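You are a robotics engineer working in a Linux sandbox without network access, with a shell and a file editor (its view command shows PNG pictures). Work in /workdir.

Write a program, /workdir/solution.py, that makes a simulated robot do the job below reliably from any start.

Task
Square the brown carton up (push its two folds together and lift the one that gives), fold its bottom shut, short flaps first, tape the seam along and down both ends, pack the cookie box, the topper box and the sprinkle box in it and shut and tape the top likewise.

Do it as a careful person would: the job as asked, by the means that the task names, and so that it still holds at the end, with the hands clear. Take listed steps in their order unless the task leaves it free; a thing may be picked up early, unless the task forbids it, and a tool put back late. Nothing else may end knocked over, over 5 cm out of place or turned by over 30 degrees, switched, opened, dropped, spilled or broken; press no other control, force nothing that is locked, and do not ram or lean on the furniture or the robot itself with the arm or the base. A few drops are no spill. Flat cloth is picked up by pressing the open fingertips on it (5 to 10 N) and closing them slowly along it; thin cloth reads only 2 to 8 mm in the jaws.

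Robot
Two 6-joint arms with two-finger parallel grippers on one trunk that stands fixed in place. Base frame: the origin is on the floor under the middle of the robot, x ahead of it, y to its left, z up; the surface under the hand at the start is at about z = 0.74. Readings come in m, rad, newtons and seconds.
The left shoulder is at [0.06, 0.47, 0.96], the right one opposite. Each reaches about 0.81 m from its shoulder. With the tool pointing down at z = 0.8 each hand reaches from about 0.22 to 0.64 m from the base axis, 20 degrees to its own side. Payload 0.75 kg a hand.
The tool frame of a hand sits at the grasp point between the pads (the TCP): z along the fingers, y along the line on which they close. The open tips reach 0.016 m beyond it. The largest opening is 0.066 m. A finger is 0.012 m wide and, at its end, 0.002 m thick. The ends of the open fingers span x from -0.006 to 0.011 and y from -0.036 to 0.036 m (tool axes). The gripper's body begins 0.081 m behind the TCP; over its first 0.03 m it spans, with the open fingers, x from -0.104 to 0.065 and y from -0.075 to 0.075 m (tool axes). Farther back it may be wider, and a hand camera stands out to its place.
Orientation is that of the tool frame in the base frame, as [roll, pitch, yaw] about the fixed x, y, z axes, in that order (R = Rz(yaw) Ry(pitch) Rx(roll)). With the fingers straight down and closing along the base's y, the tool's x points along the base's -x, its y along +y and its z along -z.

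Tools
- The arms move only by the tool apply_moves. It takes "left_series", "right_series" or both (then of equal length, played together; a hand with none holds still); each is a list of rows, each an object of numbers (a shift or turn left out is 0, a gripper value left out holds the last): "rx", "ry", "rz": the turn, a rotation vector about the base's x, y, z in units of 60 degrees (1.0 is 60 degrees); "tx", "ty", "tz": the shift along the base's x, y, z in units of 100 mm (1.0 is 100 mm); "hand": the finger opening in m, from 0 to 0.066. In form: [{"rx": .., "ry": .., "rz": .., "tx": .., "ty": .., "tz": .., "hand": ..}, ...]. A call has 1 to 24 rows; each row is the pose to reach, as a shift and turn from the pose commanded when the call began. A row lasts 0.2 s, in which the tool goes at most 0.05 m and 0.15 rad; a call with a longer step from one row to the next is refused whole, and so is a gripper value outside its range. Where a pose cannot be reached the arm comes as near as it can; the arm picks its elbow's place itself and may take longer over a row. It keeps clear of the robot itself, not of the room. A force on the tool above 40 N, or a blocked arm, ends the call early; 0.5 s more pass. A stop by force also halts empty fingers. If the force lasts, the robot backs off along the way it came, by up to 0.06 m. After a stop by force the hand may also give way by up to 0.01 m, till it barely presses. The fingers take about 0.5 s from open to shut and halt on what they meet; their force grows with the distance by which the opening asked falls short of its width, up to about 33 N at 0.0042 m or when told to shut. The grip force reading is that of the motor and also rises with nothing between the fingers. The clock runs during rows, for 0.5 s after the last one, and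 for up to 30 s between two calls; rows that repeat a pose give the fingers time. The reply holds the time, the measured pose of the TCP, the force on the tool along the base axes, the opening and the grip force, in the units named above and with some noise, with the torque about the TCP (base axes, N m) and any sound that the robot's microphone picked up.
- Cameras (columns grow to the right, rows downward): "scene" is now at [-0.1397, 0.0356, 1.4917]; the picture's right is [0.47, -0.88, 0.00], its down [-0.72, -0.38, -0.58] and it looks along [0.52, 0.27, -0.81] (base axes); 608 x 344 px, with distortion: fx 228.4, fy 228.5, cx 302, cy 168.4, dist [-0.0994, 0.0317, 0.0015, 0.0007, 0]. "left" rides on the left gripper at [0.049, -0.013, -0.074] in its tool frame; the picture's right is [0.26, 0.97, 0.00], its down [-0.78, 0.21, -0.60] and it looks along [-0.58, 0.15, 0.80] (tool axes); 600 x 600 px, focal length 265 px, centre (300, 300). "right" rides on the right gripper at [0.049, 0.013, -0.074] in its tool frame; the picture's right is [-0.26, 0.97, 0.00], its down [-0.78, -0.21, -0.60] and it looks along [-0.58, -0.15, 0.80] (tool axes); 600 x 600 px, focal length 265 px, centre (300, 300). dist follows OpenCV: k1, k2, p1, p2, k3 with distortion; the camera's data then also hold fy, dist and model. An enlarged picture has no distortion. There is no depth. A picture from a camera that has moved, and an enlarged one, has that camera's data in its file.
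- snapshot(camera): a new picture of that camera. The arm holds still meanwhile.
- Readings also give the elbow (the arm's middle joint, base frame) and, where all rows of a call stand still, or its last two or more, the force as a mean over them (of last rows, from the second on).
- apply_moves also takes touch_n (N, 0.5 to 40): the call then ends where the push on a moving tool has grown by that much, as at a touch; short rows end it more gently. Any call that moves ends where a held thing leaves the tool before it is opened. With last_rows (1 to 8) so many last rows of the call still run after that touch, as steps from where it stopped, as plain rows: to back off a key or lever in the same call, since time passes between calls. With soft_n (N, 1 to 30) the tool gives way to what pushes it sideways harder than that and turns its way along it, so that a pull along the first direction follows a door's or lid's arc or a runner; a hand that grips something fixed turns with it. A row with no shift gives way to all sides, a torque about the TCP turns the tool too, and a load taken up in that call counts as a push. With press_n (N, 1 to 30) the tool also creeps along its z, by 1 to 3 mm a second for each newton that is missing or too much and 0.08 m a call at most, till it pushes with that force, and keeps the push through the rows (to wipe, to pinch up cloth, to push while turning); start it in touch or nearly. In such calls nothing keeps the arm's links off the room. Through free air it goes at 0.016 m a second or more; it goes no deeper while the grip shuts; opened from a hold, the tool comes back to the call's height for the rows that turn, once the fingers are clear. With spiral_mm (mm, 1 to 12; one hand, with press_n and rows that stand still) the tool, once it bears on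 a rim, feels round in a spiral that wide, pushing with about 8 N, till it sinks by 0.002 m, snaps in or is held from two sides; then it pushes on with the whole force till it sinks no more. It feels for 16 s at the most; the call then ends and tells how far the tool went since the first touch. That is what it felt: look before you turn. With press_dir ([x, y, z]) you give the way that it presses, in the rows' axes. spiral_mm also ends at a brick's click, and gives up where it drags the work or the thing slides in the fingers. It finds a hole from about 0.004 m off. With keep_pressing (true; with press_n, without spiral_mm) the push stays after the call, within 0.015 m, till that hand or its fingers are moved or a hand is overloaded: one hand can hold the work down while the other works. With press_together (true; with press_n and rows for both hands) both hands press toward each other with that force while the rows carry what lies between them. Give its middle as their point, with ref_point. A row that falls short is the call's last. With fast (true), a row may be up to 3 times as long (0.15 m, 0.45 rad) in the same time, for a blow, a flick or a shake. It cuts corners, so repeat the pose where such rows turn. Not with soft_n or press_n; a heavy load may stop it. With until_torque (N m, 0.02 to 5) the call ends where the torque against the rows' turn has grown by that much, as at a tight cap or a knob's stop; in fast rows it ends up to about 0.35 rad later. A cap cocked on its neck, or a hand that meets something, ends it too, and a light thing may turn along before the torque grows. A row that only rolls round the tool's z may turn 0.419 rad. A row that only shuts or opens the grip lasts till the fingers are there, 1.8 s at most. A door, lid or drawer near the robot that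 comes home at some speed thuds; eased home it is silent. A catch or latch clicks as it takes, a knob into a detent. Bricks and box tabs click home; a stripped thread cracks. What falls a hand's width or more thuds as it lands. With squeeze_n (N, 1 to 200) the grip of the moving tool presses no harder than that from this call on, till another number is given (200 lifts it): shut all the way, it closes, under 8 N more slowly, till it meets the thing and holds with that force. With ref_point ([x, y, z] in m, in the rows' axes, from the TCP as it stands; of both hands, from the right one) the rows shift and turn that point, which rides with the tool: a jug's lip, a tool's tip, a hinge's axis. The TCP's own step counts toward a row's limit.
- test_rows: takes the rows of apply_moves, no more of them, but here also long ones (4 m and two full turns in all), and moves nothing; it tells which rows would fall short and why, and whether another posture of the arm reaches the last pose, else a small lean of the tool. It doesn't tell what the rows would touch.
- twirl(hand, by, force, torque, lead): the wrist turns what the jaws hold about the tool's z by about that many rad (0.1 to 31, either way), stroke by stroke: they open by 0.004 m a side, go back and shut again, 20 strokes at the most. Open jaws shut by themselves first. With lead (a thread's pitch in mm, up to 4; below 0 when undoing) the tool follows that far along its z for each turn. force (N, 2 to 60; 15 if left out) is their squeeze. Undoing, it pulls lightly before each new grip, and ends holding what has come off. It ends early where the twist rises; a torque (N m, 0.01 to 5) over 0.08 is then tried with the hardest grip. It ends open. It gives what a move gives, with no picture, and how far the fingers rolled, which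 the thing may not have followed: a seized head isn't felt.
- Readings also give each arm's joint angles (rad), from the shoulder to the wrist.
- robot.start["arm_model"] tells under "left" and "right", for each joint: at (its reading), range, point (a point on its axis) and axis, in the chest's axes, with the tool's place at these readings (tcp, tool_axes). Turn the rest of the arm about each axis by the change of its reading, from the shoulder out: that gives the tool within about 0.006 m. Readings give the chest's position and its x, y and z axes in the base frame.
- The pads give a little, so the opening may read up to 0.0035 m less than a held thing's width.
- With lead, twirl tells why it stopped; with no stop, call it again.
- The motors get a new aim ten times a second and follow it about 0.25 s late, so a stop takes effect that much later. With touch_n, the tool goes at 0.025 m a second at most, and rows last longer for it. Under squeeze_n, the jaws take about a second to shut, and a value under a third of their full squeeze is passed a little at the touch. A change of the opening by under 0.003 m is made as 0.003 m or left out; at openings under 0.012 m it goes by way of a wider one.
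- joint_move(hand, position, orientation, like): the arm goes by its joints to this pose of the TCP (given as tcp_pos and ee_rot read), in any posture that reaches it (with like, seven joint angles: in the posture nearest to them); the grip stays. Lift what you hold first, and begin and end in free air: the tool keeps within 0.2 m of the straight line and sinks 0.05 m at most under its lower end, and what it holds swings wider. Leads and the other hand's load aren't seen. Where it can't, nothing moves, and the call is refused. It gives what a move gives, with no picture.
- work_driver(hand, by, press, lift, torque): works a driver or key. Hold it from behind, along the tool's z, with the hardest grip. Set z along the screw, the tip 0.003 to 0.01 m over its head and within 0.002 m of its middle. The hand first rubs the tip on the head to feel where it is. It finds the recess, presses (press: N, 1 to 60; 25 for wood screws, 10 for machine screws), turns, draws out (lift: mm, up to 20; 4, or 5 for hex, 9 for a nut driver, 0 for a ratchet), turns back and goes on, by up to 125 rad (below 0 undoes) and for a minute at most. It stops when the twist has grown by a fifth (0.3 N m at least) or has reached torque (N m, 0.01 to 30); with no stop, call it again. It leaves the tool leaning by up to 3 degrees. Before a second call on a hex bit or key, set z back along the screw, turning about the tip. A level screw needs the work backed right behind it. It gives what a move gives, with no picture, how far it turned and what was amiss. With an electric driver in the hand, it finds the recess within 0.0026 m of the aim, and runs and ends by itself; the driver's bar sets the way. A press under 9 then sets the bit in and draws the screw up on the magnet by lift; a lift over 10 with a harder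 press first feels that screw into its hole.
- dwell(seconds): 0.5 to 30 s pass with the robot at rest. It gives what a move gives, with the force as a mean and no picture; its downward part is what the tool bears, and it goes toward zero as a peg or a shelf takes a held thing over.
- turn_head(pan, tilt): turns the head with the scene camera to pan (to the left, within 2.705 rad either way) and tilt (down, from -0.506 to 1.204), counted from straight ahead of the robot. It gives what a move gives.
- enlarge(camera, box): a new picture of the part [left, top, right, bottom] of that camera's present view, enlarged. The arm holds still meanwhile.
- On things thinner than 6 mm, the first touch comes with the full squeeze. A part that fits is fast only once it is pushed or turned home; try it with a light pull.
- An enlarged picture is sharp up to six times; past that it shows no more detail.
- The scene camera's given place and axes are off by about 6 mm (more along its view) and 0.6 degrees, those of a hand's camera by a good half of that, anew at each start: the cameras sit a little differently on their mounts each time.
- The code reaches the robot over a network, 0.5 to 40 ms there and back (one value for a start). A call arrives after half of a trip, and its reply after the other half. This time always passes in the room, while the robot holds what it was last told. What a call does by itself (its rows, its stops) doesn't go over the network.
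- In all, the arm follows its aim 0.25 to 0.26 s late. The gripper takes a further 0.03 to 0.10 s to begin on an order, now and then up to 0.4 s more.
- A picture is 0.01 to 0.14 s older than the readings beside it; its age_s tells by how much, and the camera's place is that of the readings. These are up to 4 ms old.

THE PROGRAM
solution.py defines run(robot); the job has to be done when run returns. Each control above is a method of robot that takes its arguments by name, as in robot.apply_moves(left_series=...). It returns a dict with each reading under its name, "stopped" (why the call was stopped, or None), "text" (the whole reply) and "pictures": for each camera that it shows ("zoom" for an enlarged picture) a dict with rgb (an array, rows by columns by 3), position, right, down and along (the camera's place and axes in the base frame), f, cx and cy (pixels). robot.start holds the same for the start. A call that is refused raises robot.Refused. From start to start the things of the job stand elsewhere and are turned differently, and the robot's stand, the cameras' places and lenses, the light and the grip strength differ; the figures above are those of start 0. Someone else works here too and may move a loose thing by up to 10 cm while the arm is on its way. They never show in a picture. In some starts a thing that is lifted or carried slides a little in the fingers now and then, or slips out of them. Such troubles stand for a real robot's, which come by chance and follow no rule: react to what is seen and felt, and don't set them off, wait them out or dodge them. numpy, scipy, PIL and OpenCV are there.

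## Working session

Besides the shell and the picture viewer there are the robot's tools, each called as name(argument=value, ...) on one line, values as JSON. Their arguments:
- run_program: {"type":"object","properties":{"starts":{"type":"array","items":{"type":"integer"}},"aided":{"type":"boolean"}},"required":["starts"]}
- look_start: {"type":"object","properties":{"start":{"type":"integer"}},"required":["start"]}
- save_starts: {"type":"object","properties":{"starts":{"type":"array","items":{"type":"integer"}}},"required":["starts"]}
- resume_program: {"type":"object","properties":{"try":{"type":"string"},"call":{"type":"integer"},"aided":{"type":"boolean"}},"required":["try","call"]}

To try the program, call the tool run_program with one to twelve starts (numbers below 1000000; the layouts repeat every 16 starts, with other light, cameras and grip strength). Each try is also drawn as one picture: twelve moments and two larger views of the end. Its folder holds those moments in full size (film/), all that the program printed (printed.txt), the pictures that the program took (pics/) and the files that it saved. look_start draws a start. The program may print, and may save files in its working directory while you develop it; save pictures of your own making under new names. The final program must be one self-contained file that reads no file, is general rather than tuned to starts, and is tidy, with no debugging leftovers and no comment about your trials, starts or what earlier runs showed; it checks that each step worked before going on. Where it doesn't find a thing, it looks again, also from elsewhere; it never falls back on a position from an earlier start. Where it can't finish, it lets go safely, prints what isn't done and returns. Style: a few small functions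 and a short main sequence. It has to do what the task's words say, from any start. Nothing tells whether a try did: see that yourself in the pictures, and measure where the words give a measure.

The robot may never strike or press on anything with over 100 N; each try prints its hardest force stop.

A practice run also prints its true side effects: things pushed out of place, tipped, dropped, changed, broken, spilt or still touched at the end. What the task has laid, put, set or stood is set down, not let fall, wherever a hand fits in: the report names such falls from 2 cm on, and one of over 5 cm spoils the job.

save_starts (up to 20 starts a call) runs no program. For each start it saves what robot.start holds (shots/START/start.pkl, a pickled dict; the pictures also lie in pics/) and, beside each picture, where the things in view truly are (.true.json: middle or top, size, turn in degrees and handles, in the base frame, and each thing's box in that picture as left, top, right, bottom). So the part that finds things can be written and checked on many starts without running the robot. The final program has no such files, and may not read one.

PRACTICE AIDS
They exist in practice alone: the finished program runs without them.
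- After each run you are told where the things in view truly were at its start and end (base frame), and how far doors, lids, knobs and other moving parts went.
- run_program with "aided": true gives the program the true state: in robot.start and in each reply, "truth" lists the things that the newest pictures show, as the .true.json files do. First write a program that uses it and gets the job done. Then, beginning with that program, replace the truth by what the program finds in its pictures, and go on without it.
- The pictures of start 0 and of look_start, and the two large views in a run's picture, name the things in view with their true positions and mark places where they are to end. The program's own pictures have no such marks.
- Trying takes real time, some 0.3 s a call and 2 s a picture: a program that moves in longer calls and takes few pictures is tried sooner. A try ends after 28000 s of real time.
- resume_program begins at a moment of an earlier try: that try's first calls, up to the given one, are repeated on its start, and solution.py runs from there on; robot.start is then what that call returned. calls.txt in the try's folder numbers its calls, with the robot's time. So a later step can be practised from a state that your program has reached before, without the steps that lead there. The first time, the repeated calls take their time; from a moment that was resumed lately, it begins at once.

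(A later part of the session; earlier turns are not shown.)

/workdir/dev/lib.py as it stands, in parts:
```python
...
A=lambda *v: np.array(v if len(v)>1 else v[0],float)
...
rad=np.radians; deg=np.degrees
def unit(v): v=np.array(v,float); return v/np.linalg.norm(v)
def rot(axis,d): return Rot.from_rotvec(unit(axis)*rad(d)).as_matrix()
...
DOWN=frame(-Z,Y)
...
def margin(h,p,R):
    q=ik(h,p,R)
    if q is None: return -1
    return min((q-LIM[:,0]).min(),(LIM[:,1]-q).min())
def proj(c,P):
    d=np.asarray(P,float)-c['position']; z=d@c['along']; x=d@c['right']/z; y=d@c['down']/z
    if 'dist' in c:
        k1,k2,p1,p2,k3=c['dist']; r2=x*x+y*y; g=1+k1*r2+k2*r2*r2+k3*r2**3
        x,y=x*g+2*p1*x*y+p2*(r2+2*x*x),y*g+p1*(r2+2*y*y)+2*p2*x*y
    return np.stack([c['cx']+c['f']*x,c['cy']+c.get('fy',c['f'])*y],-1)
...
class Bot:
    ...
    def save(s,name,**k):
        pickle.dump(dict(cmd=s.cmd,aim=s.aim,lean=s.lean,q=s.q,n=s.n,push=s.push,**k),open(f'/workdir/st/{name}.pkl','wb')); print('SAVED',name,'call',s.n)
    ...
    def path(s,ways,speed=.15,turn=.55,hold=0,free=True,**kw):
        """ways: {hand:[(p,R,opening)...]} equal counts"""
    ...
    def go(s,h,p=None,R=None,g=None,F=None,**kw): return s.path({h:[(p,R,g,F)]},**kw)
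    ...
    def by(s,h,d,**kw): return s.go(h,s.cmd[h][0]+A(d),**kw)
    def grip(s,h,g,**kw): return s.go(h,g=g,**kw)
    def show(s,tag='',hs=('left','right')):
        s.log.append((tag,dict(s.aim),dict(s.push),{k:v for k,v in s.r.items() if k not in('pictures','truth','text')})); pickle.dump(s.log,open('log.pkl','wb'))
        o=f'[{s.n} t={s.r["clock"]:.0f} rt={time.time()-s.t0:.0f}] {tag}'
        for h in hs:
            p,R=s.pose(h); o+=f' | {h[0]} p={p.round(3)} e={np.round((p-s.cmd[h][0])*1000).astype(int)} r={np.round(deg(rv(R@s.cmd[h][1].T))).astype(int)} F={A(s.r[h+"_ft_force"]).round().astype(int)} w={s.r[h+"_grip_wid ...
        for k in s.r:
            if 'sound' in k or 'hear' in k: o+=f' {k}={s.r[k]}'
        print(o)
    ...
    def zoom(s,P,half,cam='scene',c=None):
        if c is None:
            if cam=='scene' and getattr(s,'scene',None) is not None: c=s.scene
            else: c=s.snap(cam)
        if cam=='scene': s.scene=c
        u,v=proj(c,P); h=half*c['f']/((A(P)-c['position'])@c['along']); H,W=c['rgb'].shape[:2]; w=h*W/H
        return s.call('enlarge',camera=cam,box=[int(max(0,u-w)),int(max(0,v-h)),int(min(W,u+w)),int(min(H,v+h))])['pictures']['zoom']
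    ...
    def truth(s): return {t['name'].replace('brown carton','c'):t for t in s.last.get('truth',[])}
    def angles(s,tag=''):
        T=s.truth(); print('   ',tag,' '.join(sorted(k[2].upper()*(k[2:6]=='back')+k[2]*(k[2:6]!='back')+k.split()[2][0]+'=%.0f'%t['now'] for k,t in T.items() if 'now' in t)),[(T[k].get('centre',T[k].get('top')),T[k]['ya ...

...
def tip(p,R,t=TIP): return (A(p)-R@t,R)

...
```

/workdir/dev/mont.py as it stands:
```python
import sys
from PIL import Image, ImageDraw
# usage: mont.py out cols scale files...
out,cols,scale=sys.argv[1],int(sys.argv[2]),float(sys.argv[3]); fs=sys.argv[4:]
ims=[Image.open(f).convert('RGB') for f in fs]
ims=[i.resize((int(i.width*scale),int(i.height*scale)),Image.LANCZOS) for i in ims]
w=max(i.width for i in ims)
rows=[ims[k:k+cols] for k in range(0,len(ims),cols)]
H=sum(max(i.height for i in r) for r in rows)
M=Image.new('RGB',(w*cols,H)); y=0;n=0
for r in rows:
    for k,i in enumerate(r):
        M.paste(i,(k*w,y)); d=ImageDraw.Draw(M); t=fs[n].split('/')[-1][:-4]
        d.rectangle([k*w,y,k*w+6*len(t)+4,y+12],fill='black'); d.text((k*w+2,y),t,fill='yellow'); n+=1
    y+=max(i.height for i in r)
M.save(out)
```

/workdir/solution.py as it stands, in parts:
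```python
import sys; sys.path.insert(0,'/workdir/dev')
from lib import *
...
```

View /workdir/v/a.png

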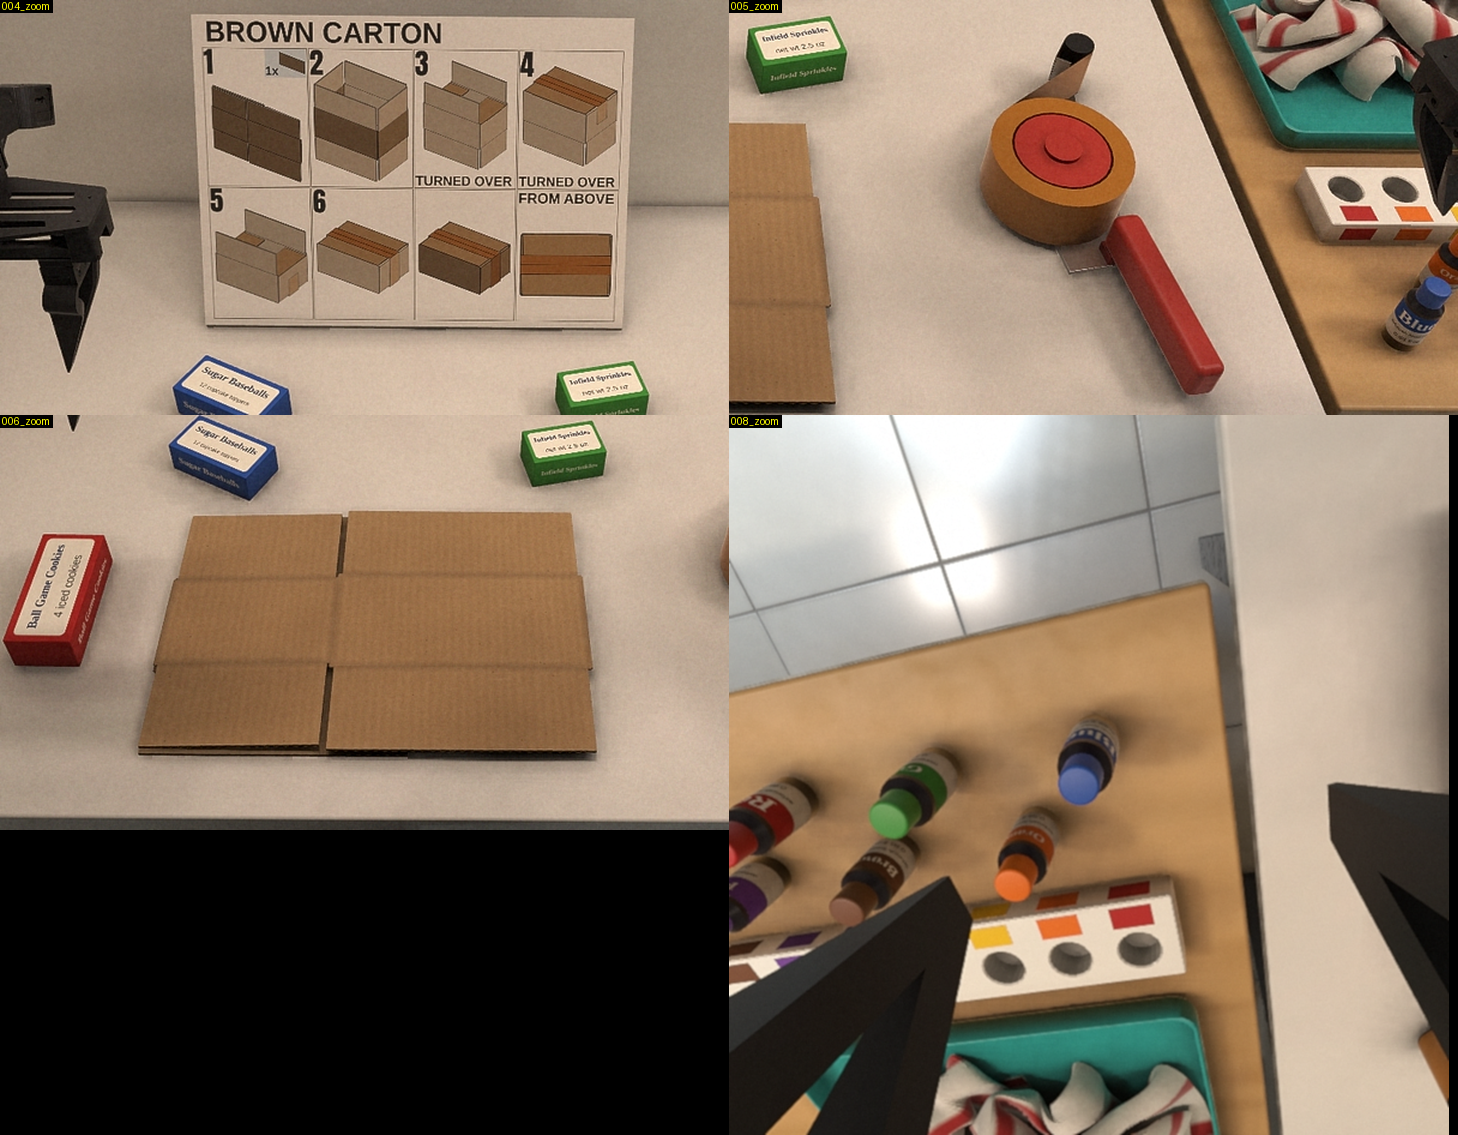

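```bash
cd /workdir; cat runs/003_start8/pics/005_zoom.json; echo; cat runs/004_start11/pics/005_right.json; echo; cat > dev/ortho.py <<'E'
import sys,json; sys.path.insert(0,'/workdir/dev')
from lib import *
from PIL import Image
def loadcam(f):
    c=json.load(open(f[:-4]+'.json')); c={k:(A(v) if isinstance(v,list) and k!='size' else v) for k,v in c.items()}
    c['rgb']=np.array(Image.open(f).convert('RGB')); return c
def ortho(c,o,ex,ey,xr,yr,res=.0005,grid=.02):
    xs=np.arange(*xr,res); ys=np.arange(yr[1],yr[0],-res); XX,YY=np.meshgrid(xs,ys)
    P=o+XX[...,None]*ex+YY[...,None]*ey; uv=proj(c,P).astype(np.float32)
    im=cv2.remap(c['rgb'],uv[...,0]-.5,uv[...,1]-.5,cv2.INTER_LINEAR).copy()
    if grid:
        for x in np.arange(np.ceil(xr[0]/grid)*grid,xr[1],grid):
            i=int((x-xr[0])/res); im[::4,min(i,im.shape[1]-1)]=(0,255,255); cv2.putText(im,'%d'%round(x*1000),(i,12),0,.35,(0,0,255))
        for y in np.arange(np.ceil(yr[0]/grid)*grid,yr[1],grid):
            i=int((yr[1]-y)/res); im[min(i,im.shape[0]-1),::4]=(0,255,255); cv2.putText(im,'%d'%round(y*1000),(0,i),0,.35,(0,0,255))
    return im
E
cat runs/003_start8/calls.txt | head -20; cat runs/004_start11/printed.txt | cut -c1-200
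```

```text
{"position": [-0.1199, -0.0001, 1.5078], "right": [-0.0009, -1.0, 0.0], "down": [-0.6827, 0.0006, -0.7307], "along": [0.7307, -0.0006, -0.6827], "f": 1015.4, "cx": -55.1, "cy": 1.9, "age_s": 0.05}
{"position": [0.5292, -0.2886, 0.9805], "right": [0.5647, 0.8253, -0.0088], "down": [0.8253, -0.5646, 0.0109], "along": [0.0041, -0.0134, -0.9999], "f": 265.0, "cx": 300.0, "cy": 300.0, "age_s": 0.026}
1 2.7 s apply_moves
2 4.1 s turn_head
3 4.1 s snapshot
4 4.1 s enlarge
5 4.1 s enlarge
6 4.1 s enlarge
7 4.1 s snapshot
8 4.1 s enlarge
9 4.1 s test_rows
[3 t=5 rt=9] [ 0.  0. -1.] | r p=[ 0.527  -0.2878  0.8912] e=[-19.7  20.3  -9.2] r=[-0.7 -0.6  0.1] F=[10.9  2.6 -0.9] w=0.0660
[8 t=10 rt=20] [ 0.0854  0.5126 -0.8544] | r p=[ 0.5152 -0.3543  0.8896] e=[-19.9  22.2   8.4] r=[ 0.9 -1.9 -1.4] F=[ 0.4 -0.1  1. ] w=0.0660
[13 t=15 rt=35] [ 0.0816 -0.5715 -0.8165] | r p=[ 0.5156 -0.2349  0.8715] e=[-21.2  -1.6  -3.2] r=[ 6.4 -0.9  7.4] F=[ 7.1  3.2 -0.6] w=0.0660
[18 t=20 rt=48] [-0.4472  0.     -0.8944] | r p=[ 0.5875 -0.3048  0.8897] e=[-21.4   1.5   3.4] r=[ 1.2 -8.6  4.5] F=[ 2.8 -0.3  0.8] w=0.0660
[23 t=26 rt=61] [ 0.2387 -0.7956 -0.5569] | r p=[ 0.4885 -0.1814  0.8598] e=[-21.2  -0.4   3.4] r=[4.2 1.2 9.9] F=[2.5 1.7 0.4] w=0.0660
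[28 t=34 rt=79] [ 0.2387  0.7956 -0.5569] | r p=[ 0.489  -0.4374  0.8643] e=[-20.5   1.5   7.8] r=[ 3.9  0.9 10.2] F=[0.8 0.3 2.3] w=0.0660
[33 t=39 rt=92] [ 0.  0. -1.] | r p=[ 0.3955 -0.3297  0.939 ] e=[-20.8  -0.3   8.6] r=[ 9.6 -0.3  4.2] F=[-0.1  0.5  1.9] w=0.0660
```

```bash
cd /workdir; cat > dev/t1.py <<'E'
from ortho import *
c=loadcam('/workdir/runs/003_start8/pics/005_zoom.png')
R=rot(Z,10); ims=[]
for z in(.742,.781,.795):
    ims.append(ortho(c,A(.452,-.321,z),R@X,R@Y,(-.17,.19),(-.09,.09),.0004))
c=loadcam('/workdir/runs/004_start11/pics/041_right.png')
Image.fromarray(np.vstack(ims)).save('/workdir/v/a.png')
ims=[ortho(c,A(.452,-.321,z),R@X,R@Y,(-.17,.19),(-.09,.09),.0004) for z in(.781,.795)]
c=loadcam('/workdir/runs/004_start11/pics/005_right.png')
ims+=[ortho(c,A(.452,-.321,z),R@X,R@Y,(-.17,.19),(-.09,.09),.0004) for z in(.795,)]
Image.fromarray(np.hstack([np.array(Image.open('/workdir/v/a.png')),np.vstack(ims)])).save('/workdir/v/a.png')
E
cd dev; python t1.py
```

```text
(no output)
```

View /workdir/v/a.png

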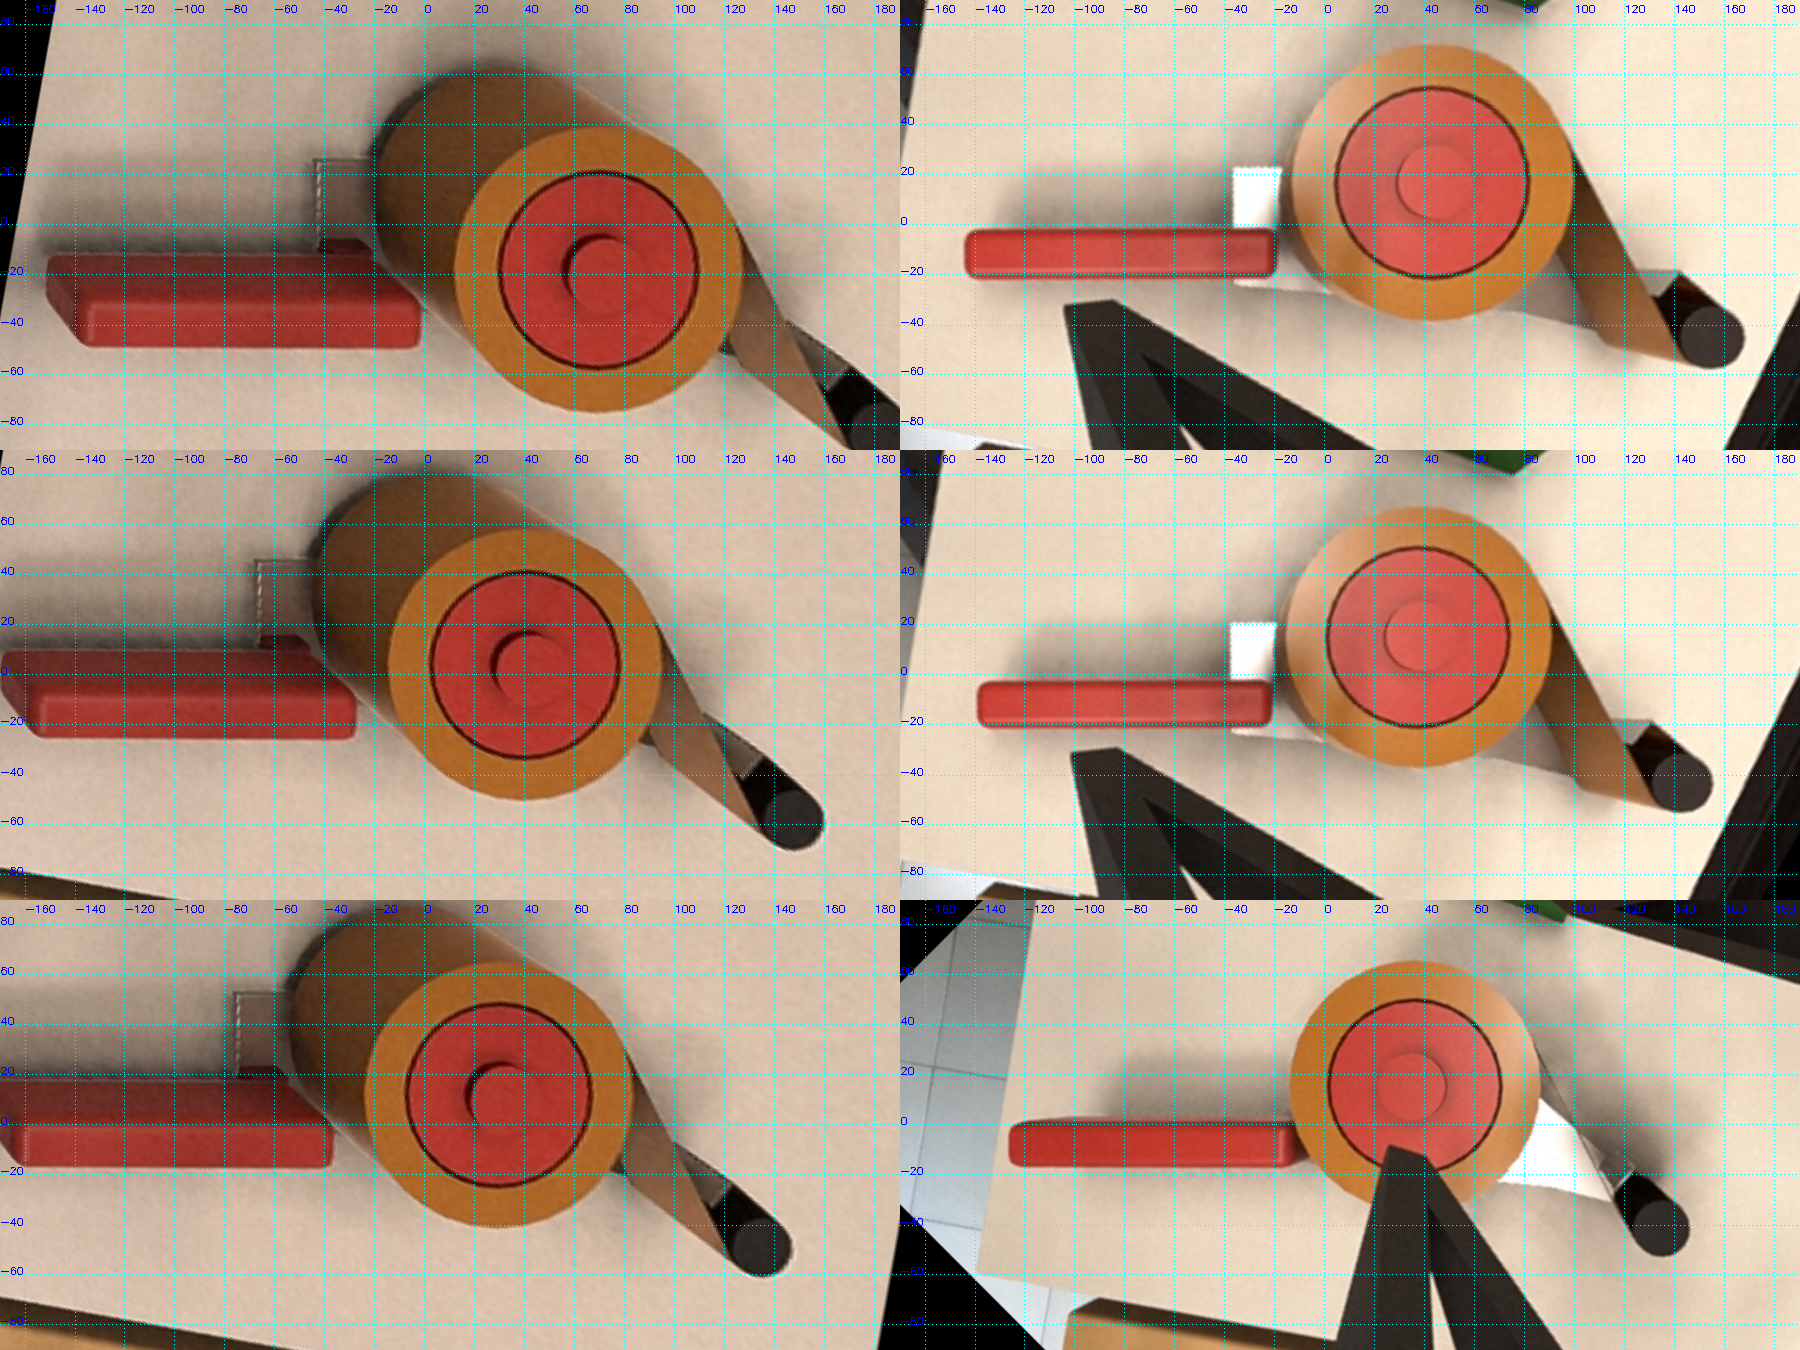

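```bash
cd /workdir
cat > solution.py <<'E'
import sys; sys.path.insert(0,'/workdir/dev')
from lib import *
def run(robot):
    b=Bot(robot,'/workdir/st/open95.pkl'); zl,zr=b.zl,b.zr
    C=A(.423,.16,.82); x=.423; yl=.25; yr=-.12
    def look(tag): b.show(tag); b.zoom(C,.17); b.angles()
    RL=rot(X,-45)@DOWN; RR=rot(X,40)@DOWN
    P=lambda y,z,R:tip((x,y,z),R)
    def at(a,F): t=rad(a); return P(yr+.002+.15*(1-np.cos(t)),zr-.005+.15*np.sin(t),RR)+(None,(0,0,-F))
    b.path({'right':[at(95,10)]},speed=.06,free=False); look('press')
    b.by('left',(0,.05,.03),free=False); b.by('left',(-.1,.08,.15)); look('left away')
    b.path({'right':[at(105,8),at(115,6),at(125,4)]},speed=.06,free=False); look('125')
    for a in (135,150,165):
        b.path({'right':[at(a-5,3),at(a,3)]},speed=.06,free=False); look(a)
        b.path({'right':[at(k,0) for k in range(a-10,79,-10)]},speed=.1,free=False); b.by('right',(0,-.04,.03)); look('released')
        T=b.truth(); w=T['c left wall']['now']; e=A(T['c back wall']['pivot']); print(w,e)
        yr=T['c inside']['top'][1]-.26
        w=int(w); b.go('right',P(e[1]+.01,e[2]+.03,RR)[0])
        b.path({'right':[tip((x,e[1]+.002,e[2]+.002),RR)+(None,(0,0,-8))]+[at(k,8 if k<110 else 4) for k in range(w+5,a,10)]},speed=.06,free=False)
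E
```

```text
(no output)
```

resume_program(try="runs/012_start11", call=27, aided=true)

```text
start 11: the program crashed; ended at 53 s after 27 calls; force stops 0; side effects: none; picture: runs/013_start11/film.png
truly, at the start (base frame, m): cookie box middle [0.619, 0.215, 0.759], turned -132.0 degrees; brown carton inside top [0.381, 0.14, 0.818], turned -90.0 degrees; topper box middle [0.625, 0.426, 0.757], turned 88.0 degrees; sprinkle box middle [0.505, -0.179, 0.758], turned 169.0 degrees; brown carton back bottom flap middle [0.337, -0.01, 0.751], turned to 0.0 degrees (shut 90.0, open 0.0); brown carton back wall middle [0.423, -0.01, 0.751], turned to 178.0 degrees (shut 90.0, open 0.0); brown carton front bottom flap middle [0.337, 0.14, 0.742], turned to 0.0 degrees (shut 90.0, open 0.0); brown carton left bottom flap middle [0.341, 0.175, 0.748], turned to 0.0 degrees (shut 90.0, open 0.0); brown carton back top flap middle [0.509, -0.01, 0.751], turned to 0.0 degrees (shut 90.0, open 0.0); brown carton left wall middle [0.423, 0.175, 0.748], turned to 2.0 degrees (shut 90.0, open 0.0); brown carton front top flap middle [0.509, 0.14, 0.742], turned to 0.0 degrees (shut 90.0, open 0.0); brown carton left top flap middle [0.505, 0.175, 0.748], turned to 0.0 degrees (shut 90.0, open 0.0); red tape gun middle [0.452, -0.321, 0.769], turned 10.0 degrees
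truly, at the end (base frame, m): brown carton middle [0.429, 0.251, 0.742], turned -90.0 degrees; cookie box middle [0.626, 0.217, 0.759], turned -131.0 degrees; topper box middle [0.625, 0.426, 0.757], turned 88.0 degrees; sprinkle box middle [0.505, -0.179, 0.758], turned 169.0 degrees; brown carton left bottom flap middle [0.346, 0.36, 0.819], turned to 0.0 degrees (shut 90.0, open 0.0); brown carton back bottom flap middle [0.343, 0.245, 0.895], turned to 0.0 degrees (shut 90.0, open 0.0); brown carton left wall middle [0.429, 0.36, 0.819], turned to 87.7 degrees (shut 90.0, open 0.0); brown carton back wall middle [0.429, 0.245, 0.895], turned to 92.3 degrees (shut 90.0, open 0.0); brown carton left top flap middle [0.511, 0.36, 0.819], turned to 0.0 degrees (shut 90.0, open 0.0); brown carton front bottom flap middle [0.343, 0.251, 0.742], turned to 0.1 degrees (shut 90.0, open 0.0); brown carton right wall middle [0.429, 0.136, 0.819], turned to 87.7 degrees (shut 90.0, open 0.0); brown carton back top flap middle [0.515, 0.245, 0.895], turned to 0.0 degrees (shut 90.0, open 0.0); brown carton right bottom flap middle [0.347, 0.136, 0.818], turned to -0.0 degrees (shut 90.0, open 0.0); brown carton right top flap middle [0.511, 0.136, 0.818], turned to 0.0 degrees (shut 90.0, open 0.0); brown carton front top flap middle [0.515, 0.251, 0.742], turned to 0.5 degrees (shut 90.0, open 0.0); red tape gun middle [0.452, -0.321, 0.769], turned 10.0 degrees
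truly, parts that move: brown carton back bottom flap turns from 90 (shut) to 0 (open) degrees: 0 at the start, 0 to 0 on the way, 0 at the end; brown carton back wall turns from 90 (shut) to 0 (open) degrees: 178 at the start, 45 to 178 on the way, 92.3 at the end; brown carton front bottom flap turns from 90 (shut) to 0 (open) degrees: 0 at the start, 0 to 0.1 on the way, 0.1 at the end; brown carton left bottom flap turns from 90 (shut) to 0 (open) degrees: 0 at the start, 0 to 0 on the way, 0 at the end; brown carton back top flap turns from 90 (shut) to 0 (open) degrees: 0 at the start, 0 to 0 on the way, 0 at the end; brown carton left wall turns from 90 (shut) to 0 (open) degrees: 2 at the start, 2 to 135 on the way, 87.7 at the end; brown carton front top flap turns from 90 (shut) to 0 (open) degrees: 0 at the start, 0 to 0.5 on the way, 0.5 at the end; brown carton left top flap turns from 90 (shut) to 0 (open) degrees: 0 at the start, 0 to 0 on the way, 0 at the end
[0 1 0] F=[ 3  1 -1] w=0.0 | r p=[ 0.424 -0.031  0.931] e=[ 1  0 -1] r=[0 0 0] F=[ 5  4 -2] w=0.0
     Bb=0 Bt=0 Bw=101 fb=0 lb=0 lt=0 lw=79 rb=-0 rt=0 rw=79 [([0.425, 0.131, 0.742], -90.0, 0), ([0.383, 0.131, 0.818], -90.0, None)]
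78.7 [ 0.424 -0.009  0.891]
   ?? limit right [0.924  1.2321 0.3939 0.4841 0.9831 0.7627]
   !! 43 {'right hand out of reach, approached as far as the arm can': 'row 5 (row 5: joint 2 at its end (1 is at the shoulder); short by 0.006 m and 0.0 rad)'}
[43 t=37 rt=51] 150 | l p=[0.318 0.39  0.931] e=[-5  1 -3] r=[0 1 0] F=[ 3  0 -2] w=0.0 | r p=[0.433 0.141 0.87 ] e=[10 -1 42] r=[ 3 -2 -1] F=[ -7 -10  12] w=0.0
     Bb=0 Bt=0 Bw=45 fb=0 lb=0 lt=0 lw=135 rb=-0 rt=0 rw=135 [([0.44, 0.145, 0.742], -92.0, 0), ([0.398, 0.147, 0.818], -92.0, None)]
[46 t=42 rt=60] released | l p=[0.318 0.39  0.932] e=[-5  1 -3] r=[0 1 0] F=[ 2  1 -1] w=0.0 | r p=[ 0.422 -0.056  0.933] e=[-1 -3  2] r=[0 0 0] F=[ 5  5 -1] w=0.0
     Bb=0 Bt=0 Bw=100 fb=0 lb=0 lt=0 lw=80 rb=-0 rt=0 rw=80 [([0.427, 0.122, 0.742], -92.0, 0), ([0.385, 0.123, 0.818], -92.0, None)]
79.5 [ 0.423 -0.016  0.891]
   ?? limit right [0.9208 1.2091 0.4762 0.5057 0.9325 0.7248]
   ?? out of reach right [0.423  0.1457 0.8044]
   ?? out of reach right [0.423  0.1476 0.7981]
   ?? out of reach right [0.423  0.1496 0.7919]
   !! 50 {'right hand out of reach, approached as far as the arm can': 'row 3 (row 3: joint 2 at its end (1 is at the shoulder); short by 0.004 m and 0.0 rad)'}
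[50 t=49 rt=73] 165 | l p=[0.318 0.39  0.932] e=[-5  1 -3] r=[0 1 0] F=[2 1 0] w=0.0 | r p=[0.425 0.137 0.828] e=[  2 -13  36] r=[ 0 -1  0] F=[-12 -16   5] w=0.0
     Bb=0 Bt=0 Bw=82 fb=0 ft=0 lb=0 lt=0 lw=98 rb=-0 rt=0 rw=98 [([0.428, 0.246, 0.742], -90.0, 0)]
   ?? out of reach right [0.423  0.1451 0.8042]
   ?? limit right [0.9256 1.2736 0.3674 0.488  0.9691 0.7559]
[53 t=54 rt=80] released | l p=[0.318 0.391 0.932] e=[-5  1 -3] r=[0 1 0] F=[ 1  0 -1] w=0.0 | r p=[ 0.423 -0.057  0.966] e=[ 0 -9 33] r=[ 1 -1  0] F=[5 4 0] w=0.0
     Bb=0 Bt=0 Bw=92 fb=0 ft=0 lb=0 lt=0 lw=88 rb=-0 rt=0 rw=88 [([0.429, 0.251, 0.742], -90.0, 0)]
87.7 [0.429 0.135 0.893]
Traceback (most recent call last):
  File "solution.py", line 17, in run
    yr=T['c inside']['top'][1]-.26
       ~^^^^^^^^^^^^
KeyError: 'c inside'
```

```bash
cd /workdir; cat runs/013_start11/printed.txt | cut -c1-230 | head -14; python dev/mont.py v/a.png 3 0.9 runs/013_start11/pics/*_zoom.png
```

```text
[28 t=20 rt=3] press | l p=[0.428 0.264 0.754] e=[5 5 0] r=[0 0 1] F=[-1  5  0] w=0.0 | r p=[0.432 0.032 0.908] e=[ 9 -2  6] r=[ 1 -1  0] F=[-2 -4 13] w=0.0
     Bb=0 Bt=0 Bw=85 fb=0 ft=0 lb=0 lt=0 lw=95 rb=-0 rt=0 rw=95 [([0.426, 0.139, 0.743], -89.0, 0), ([0.384, 0.137, 0.819], -89.0, None)]
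[32 t=23 rt=12] left away | l p=[0.32  0.39  0.931] e=[-3  1 -3] r=[0 1 0] F=[ 4  0 -1] w=0.0 | r p=[0.431 0.034 0.908] e=[ 8 -1  5] r=[ 1 -1 -1] F=[-1 -3 12] w=0.0
     Bb=0 Bt=0 Bw=85 fb=0 ft=0 lb=0 lt=0 lw=95 rb=-0 rt=0 rw=95 [([0.426, 0.139, 0.742], -89.0, 0), ([0.384, 0.138, 0.818], -89.0, None)]
[34 t=26 rt=19] 125 | l p=[0.319 0.39  0.931] e=[-4  1 -3] r=[0 1 0] F=[ 3  1 -1] w=0.0 | r p=[0.424 0.109 0.875] e=[ 1  1 -1] r=[0 0 0] F=[-5 -6  2] w=0.0
     Bb=0 Bt=0 Bw=49 fb=0 lb=0 lt=0 lw=131 rb=-0 rt=0 rw=131 [([0.423, 0.127, 0.742], -90.0, 0), ([0.381, 0.127, 0.818], -90.0, None)]
[36 t=27 rt=24] 135 | l p=[0.319 0.39  0.931] e=[-4  1 -3] r=[0 1 0] F=[ 3 -1 -2] w=0.0 | r p=[0.43  0.128 0.868] e=[7 0 8] r=[ 1 -1 -1] F=[-5 -9  6] w=0.0
     Bb=0 Bt=0 Bw=45 fb=0 lb=0 lt=0 lw=135 rb=-0 rt=0 rw=135 [([0.427, 0.137, 0.742], -90.0, 0), ([0.385, 0.137, 0.818], -90.0, None)]
[39 t=30 rt=34] released | l p=[0.318 0.39  0.931] e=[-5  1 -3] r=[0 1 0] F=[ 3  1 -1] w=0.0 | r p=[ 0.424 -0.031  0.931] e=[ 1  0 -1] r=[0 0 0] F=[ 5  4 -2] w=0.0
     Bb=0 Bt=0 Bw=101 fb=0 lb=0 lt=0 lw=79 rb=-0 rt=0 rw=79 [([0.425, 0.131, 0.742], -90.0, 0), ([0.383, 0.131, 0.818], -90.0, None)]
78.7 [ 0.424 -0.009  0.891]
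   ?? limit right [0.924  1.2321 0.3939 0.4841 0.9831 0.7627]
   !! 43 {'right hand out of reach, approached as far as the arm can': 'row 5 (row 5: joint 2 at its end (1 is at the shoulder); short by 0.006 m and 0.0 rad)'}
[43 t=37 rt=51] 150 | l p=[0.318 0.39  0.931] e=[-5  1 -3] r=[0 1 0] F=[ 3  0 -2] w=0.0 | r p=[0.433 0.141 0.87 ] e=[10 -1 42] r=[ 3 -2 -1] F=[ -7 -10  12] w=0.0
```

View /workdir/v/a.png

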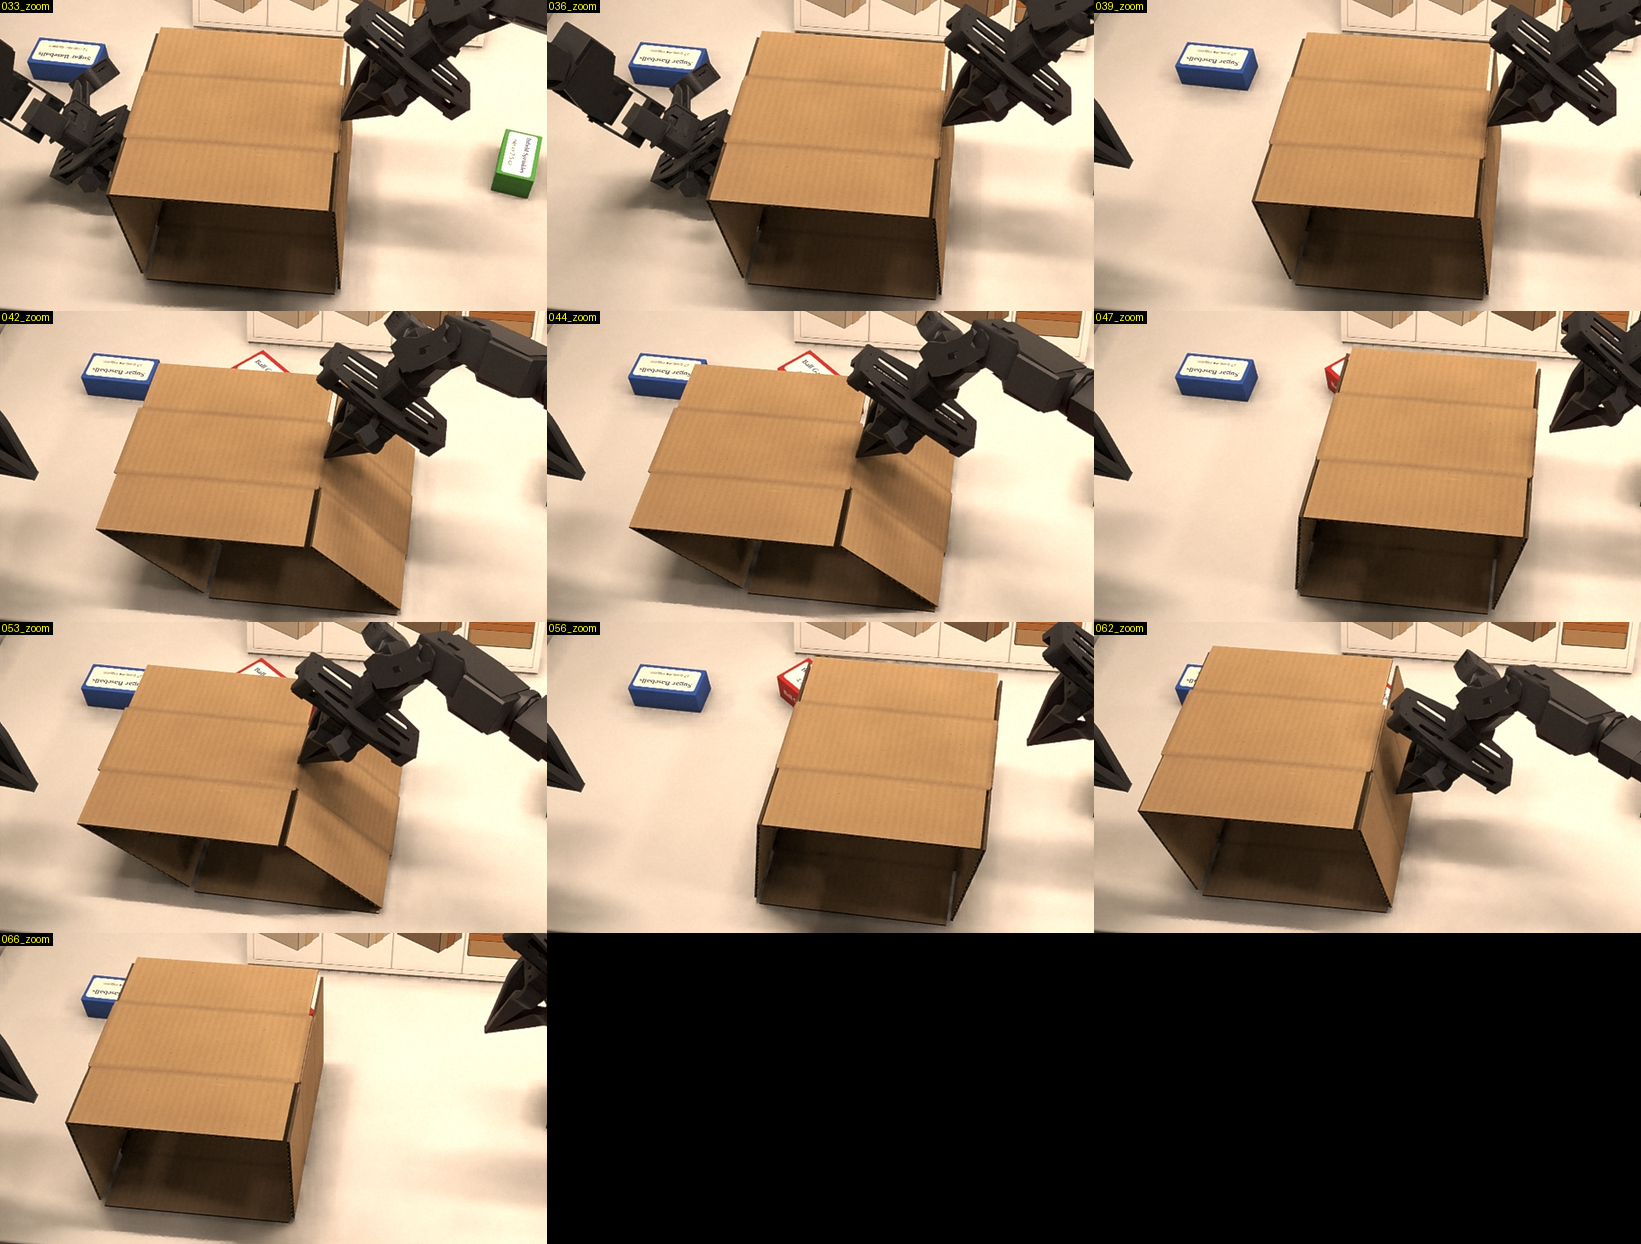

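```bash
cd /workdir
cat >> dev/lib.py <<'E'

ROLLER=A(.1415,-.0505,0)
def gungrip(beta,x=-.05,z=0.):
    """tool pose in the gun's frame"""
    return A(x,-.017,z),rot(Y,-beta)@DOWN
def gunpose(d,psi):
    """gun axes for travel direction d and lean psi"""
    d=unit(d); xg=-Z*np.cos(rad(psi))-d*np.sin(rad(psi)); zg=np.cross(Z,d)
    return np.column_stack([xg,np.cross(zg,xg),zg])
def holding(grip,P,G,pt=ROLLER):
    return A(P)+G@(grip[0]-pt),G@grip[1]
E
cat > dev/t2.py <<'E'
from lib import *
print(gunpose(-X,0), gungrip(15)[1][:,2])
for beta in (0,15,30):
  g=gungrip(beta)
  for ang in (180,165,150):
    d=A(np.cos(rad(ang)),np.sin(rad(ang)),0)
    for c in ((.38,0),(.42,0),(.42,-.04),(.45,-.04)):
      o=[]
      for top in(.919,.843):
        C=A(*c,top)
        for s,z,psi in((-.14,-.04,-5),(-.122,.012,-5),(0,.012,30),(.122,.012,60),(.122,-.05,60),(.13,-.05,25)):
            o.append(margin('right',*holding(g,C+d*s+Z*z,gunpose(d,psi))))
      print(beta,ang,c,np.round(o,2))
E
cd dev; python t2.py
```

```text
[[ 0.  1.  0.]
 [ 0.  0. -1.]
 [-1.  0.  0.]] [ 0.2588  0.     -0.9659]
0 180 (0.38, 0) [0.28 0.39 1.04 0.17 0.13 0.57 0.2  0.35 0.88 0.12 0.1  0.46]
0 180 (0.42, 0) [-1.   -1.    0.99  0.36  0.29  0.71 -1.    0.09  0.87  0.28  0.25  0.59]
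0 180 (0.42, -0.04) [-1.    0.24  1.07  0.42  0.33  0.77  0.07  0.25  0.93  0.32  0.29  0.66]
0 180 (0.45, -0.04) [-1.   -1.    1.    0.55  0.46  0.86 -1.   -1.    0.87  0.44  0.4   0.74]
0 165 (0.38, 0) [ 0.6   0.7   0.57  0.29  0.23 -0.06  0.48  0.61  0.41  0.22  0.19 -0.06]
0 165 (0.42, 0) [0.46 0.56 0.72 0.12 0.08 0.12 0.36 0.49 0.54 0.07 0.06 0.08]
0 165 (0.42, -0.04) [0.52 0.63 0.78 0.08 0.05 0.18 0.42 0.55 0.6  0.05 0.03 0.13]
0 165 (0.45, -0.04) [ 0.4   0.51  0.87 -0.06 -0.07  0.31  0.31  0.44  0.69 -0.07 -0.07  0.23]
0 150 (0.38, 0) [0.82 0.92 0.06 0.79 0.68 0.49 0.68 0.72 0.02 0.66 0.51 0.39]
0 150 (0.42, 0) [ 0.71  0.81 -0.03  0.69  0.57  0.36  0.59  0.71 -0.05  0.55  0.49  0.27]
0 150 (0.42, -0.04) [0.76 0.86 0.09 0.62 0.52 0.28 0.63 0.76 0.04 0.51 0.45 0.21]
0 150 (0.45, -0.04) [0.68 0.77 0.24 0.53 0.43 0.17 0.55 0.68 0.14 0.42 0.37 0.12]
15 180 (0.38, 0) [ 0.15 -1.    1.17  0.32  0.21  0.67  0.21  0.35  1.01  0.2   0.16  0.39]
15 180 (0.42, 0) [-1.   -1.    1.09  0.05  0.01  0.88 -1.   -1.    0.99  0.01 -0.01  0.58]
15 180 (0.42, -0.04) [-1.   -1.    1.17 -0.   -0.03  0.88 -1.    0.19  1.06 -0.03 -0.04  0.64]
15 180 (0.45, -0.04) [-1.   -1.    1.1   0.06  0.02  0.94 -1.   -1.    1.    0.01 -0.    0.76]
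15 165 (0.38, 0) [0.62 0.7  0.81 0.93 0.77 0.41 0.54 0.65 0.28 0.74 0.64 0.2 ]
15 165 (0.42, 0) [0.46 0.53 1.11 0.8  0.63 0.07 0.4  0.51 0.53 0.61 0.52 0.  ]
15 165 (0.42, -0.04) [ 0.54  0.62  1.14  0.75  0.59 -0.07  0.47  0.58  0.61  0.56  0.48 -0.08]
15 165 (0.45, -0.04) [0.39 0.47 1.15 0.63 0.47 0.17 0.34 0.46 0.76 0.45 0.38 0.06]
15 150 (0.38, 0) [0.87 0.94 1.11 0.76 0.66 0.96 0.76 0.86 0.61 0.63 0.5  0.82]
15 150 (0.42, 0) [0.75 0.82 1.06 0.76 0.67 0.94 0.65 0.76 0.43 0.64 0.51 0.76]
15 150 (0.42, -0.04) [0.8  0.88 0.76 0.88 0.77 0.96 0.7  0.81 0.25 0.74 0.6  0.65]
15 150 (0.45, -0.04) [0.71 0.78 0.43 0.88 0.77 0.86 0.61 0.72 0.07 0.74 0.6  0.54]
30 180 (0.38, 0) [-1.   -1.    1.2   0.93  0.85  1.06 -1.   -1.    1.12  0.82  0.67  0.26]
30 180 (0.42, 0) [-1.   -1.    1.13  0.92  0.69  1.11 -1.   -1.    1.05  0.65  0.51  0.7 ]
30 180 (0.42, -0.04) [-1.   -1.    1.22  0.79  0.66  0.98 -1.   -1.    1.14  0.61  0.47  0.77]
30 180 (0.45, -0.04) [-1.   -1.    1.15  0.77  0.49  1.04 -1.   -1.    1.08  0.45  0.34  0.9 ]
30 165 (0.38, 0) [0.56 0.61 0.17 0.76 0.87 0.73 0.53 0.62 0.72 0.84 0.7  1.02]
30 165 (0.42, 0) [ 0.3  -1.    0.51  0.77  0.88  0.54  0.36  0.45  0.58  0.86  0.71  0.99]
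30 165 (0.42, -0.04) [0.46 0.49 0.74 0.84 0.99 0.6  0.45 0.54 1.14 0.96 0.8  0.75]
30 165 (0.45, -0.04) [-1.   -1.    0.96  0.86  0.99  0.3   0.28  0.38  1.08  0.96  0.8   0.5 ]
30 150 (0.38, 0) [0.84 0.74 0.4  0.53 0.57 0.83 0.77 0.86 0.87 0.55 0.44 0.83]
30 150 (0.42, 0) [0.71 0.7  0.25 0.53 0.59 0.75 0.66 0.74 0.76 0.57 0.46 0.81]
30 150 (0.42, -0.04) [0.78 0.82 0.25 0.63 0.71 0.83 0.71 0.8  0.88 0.68 0.56 0.93]
30 150 (0.45, -0.04) [0.67 0.71 0.1  0.63 0.71 0.76 0.62 0.7  0.77 0.69 0.57 0.91]
```

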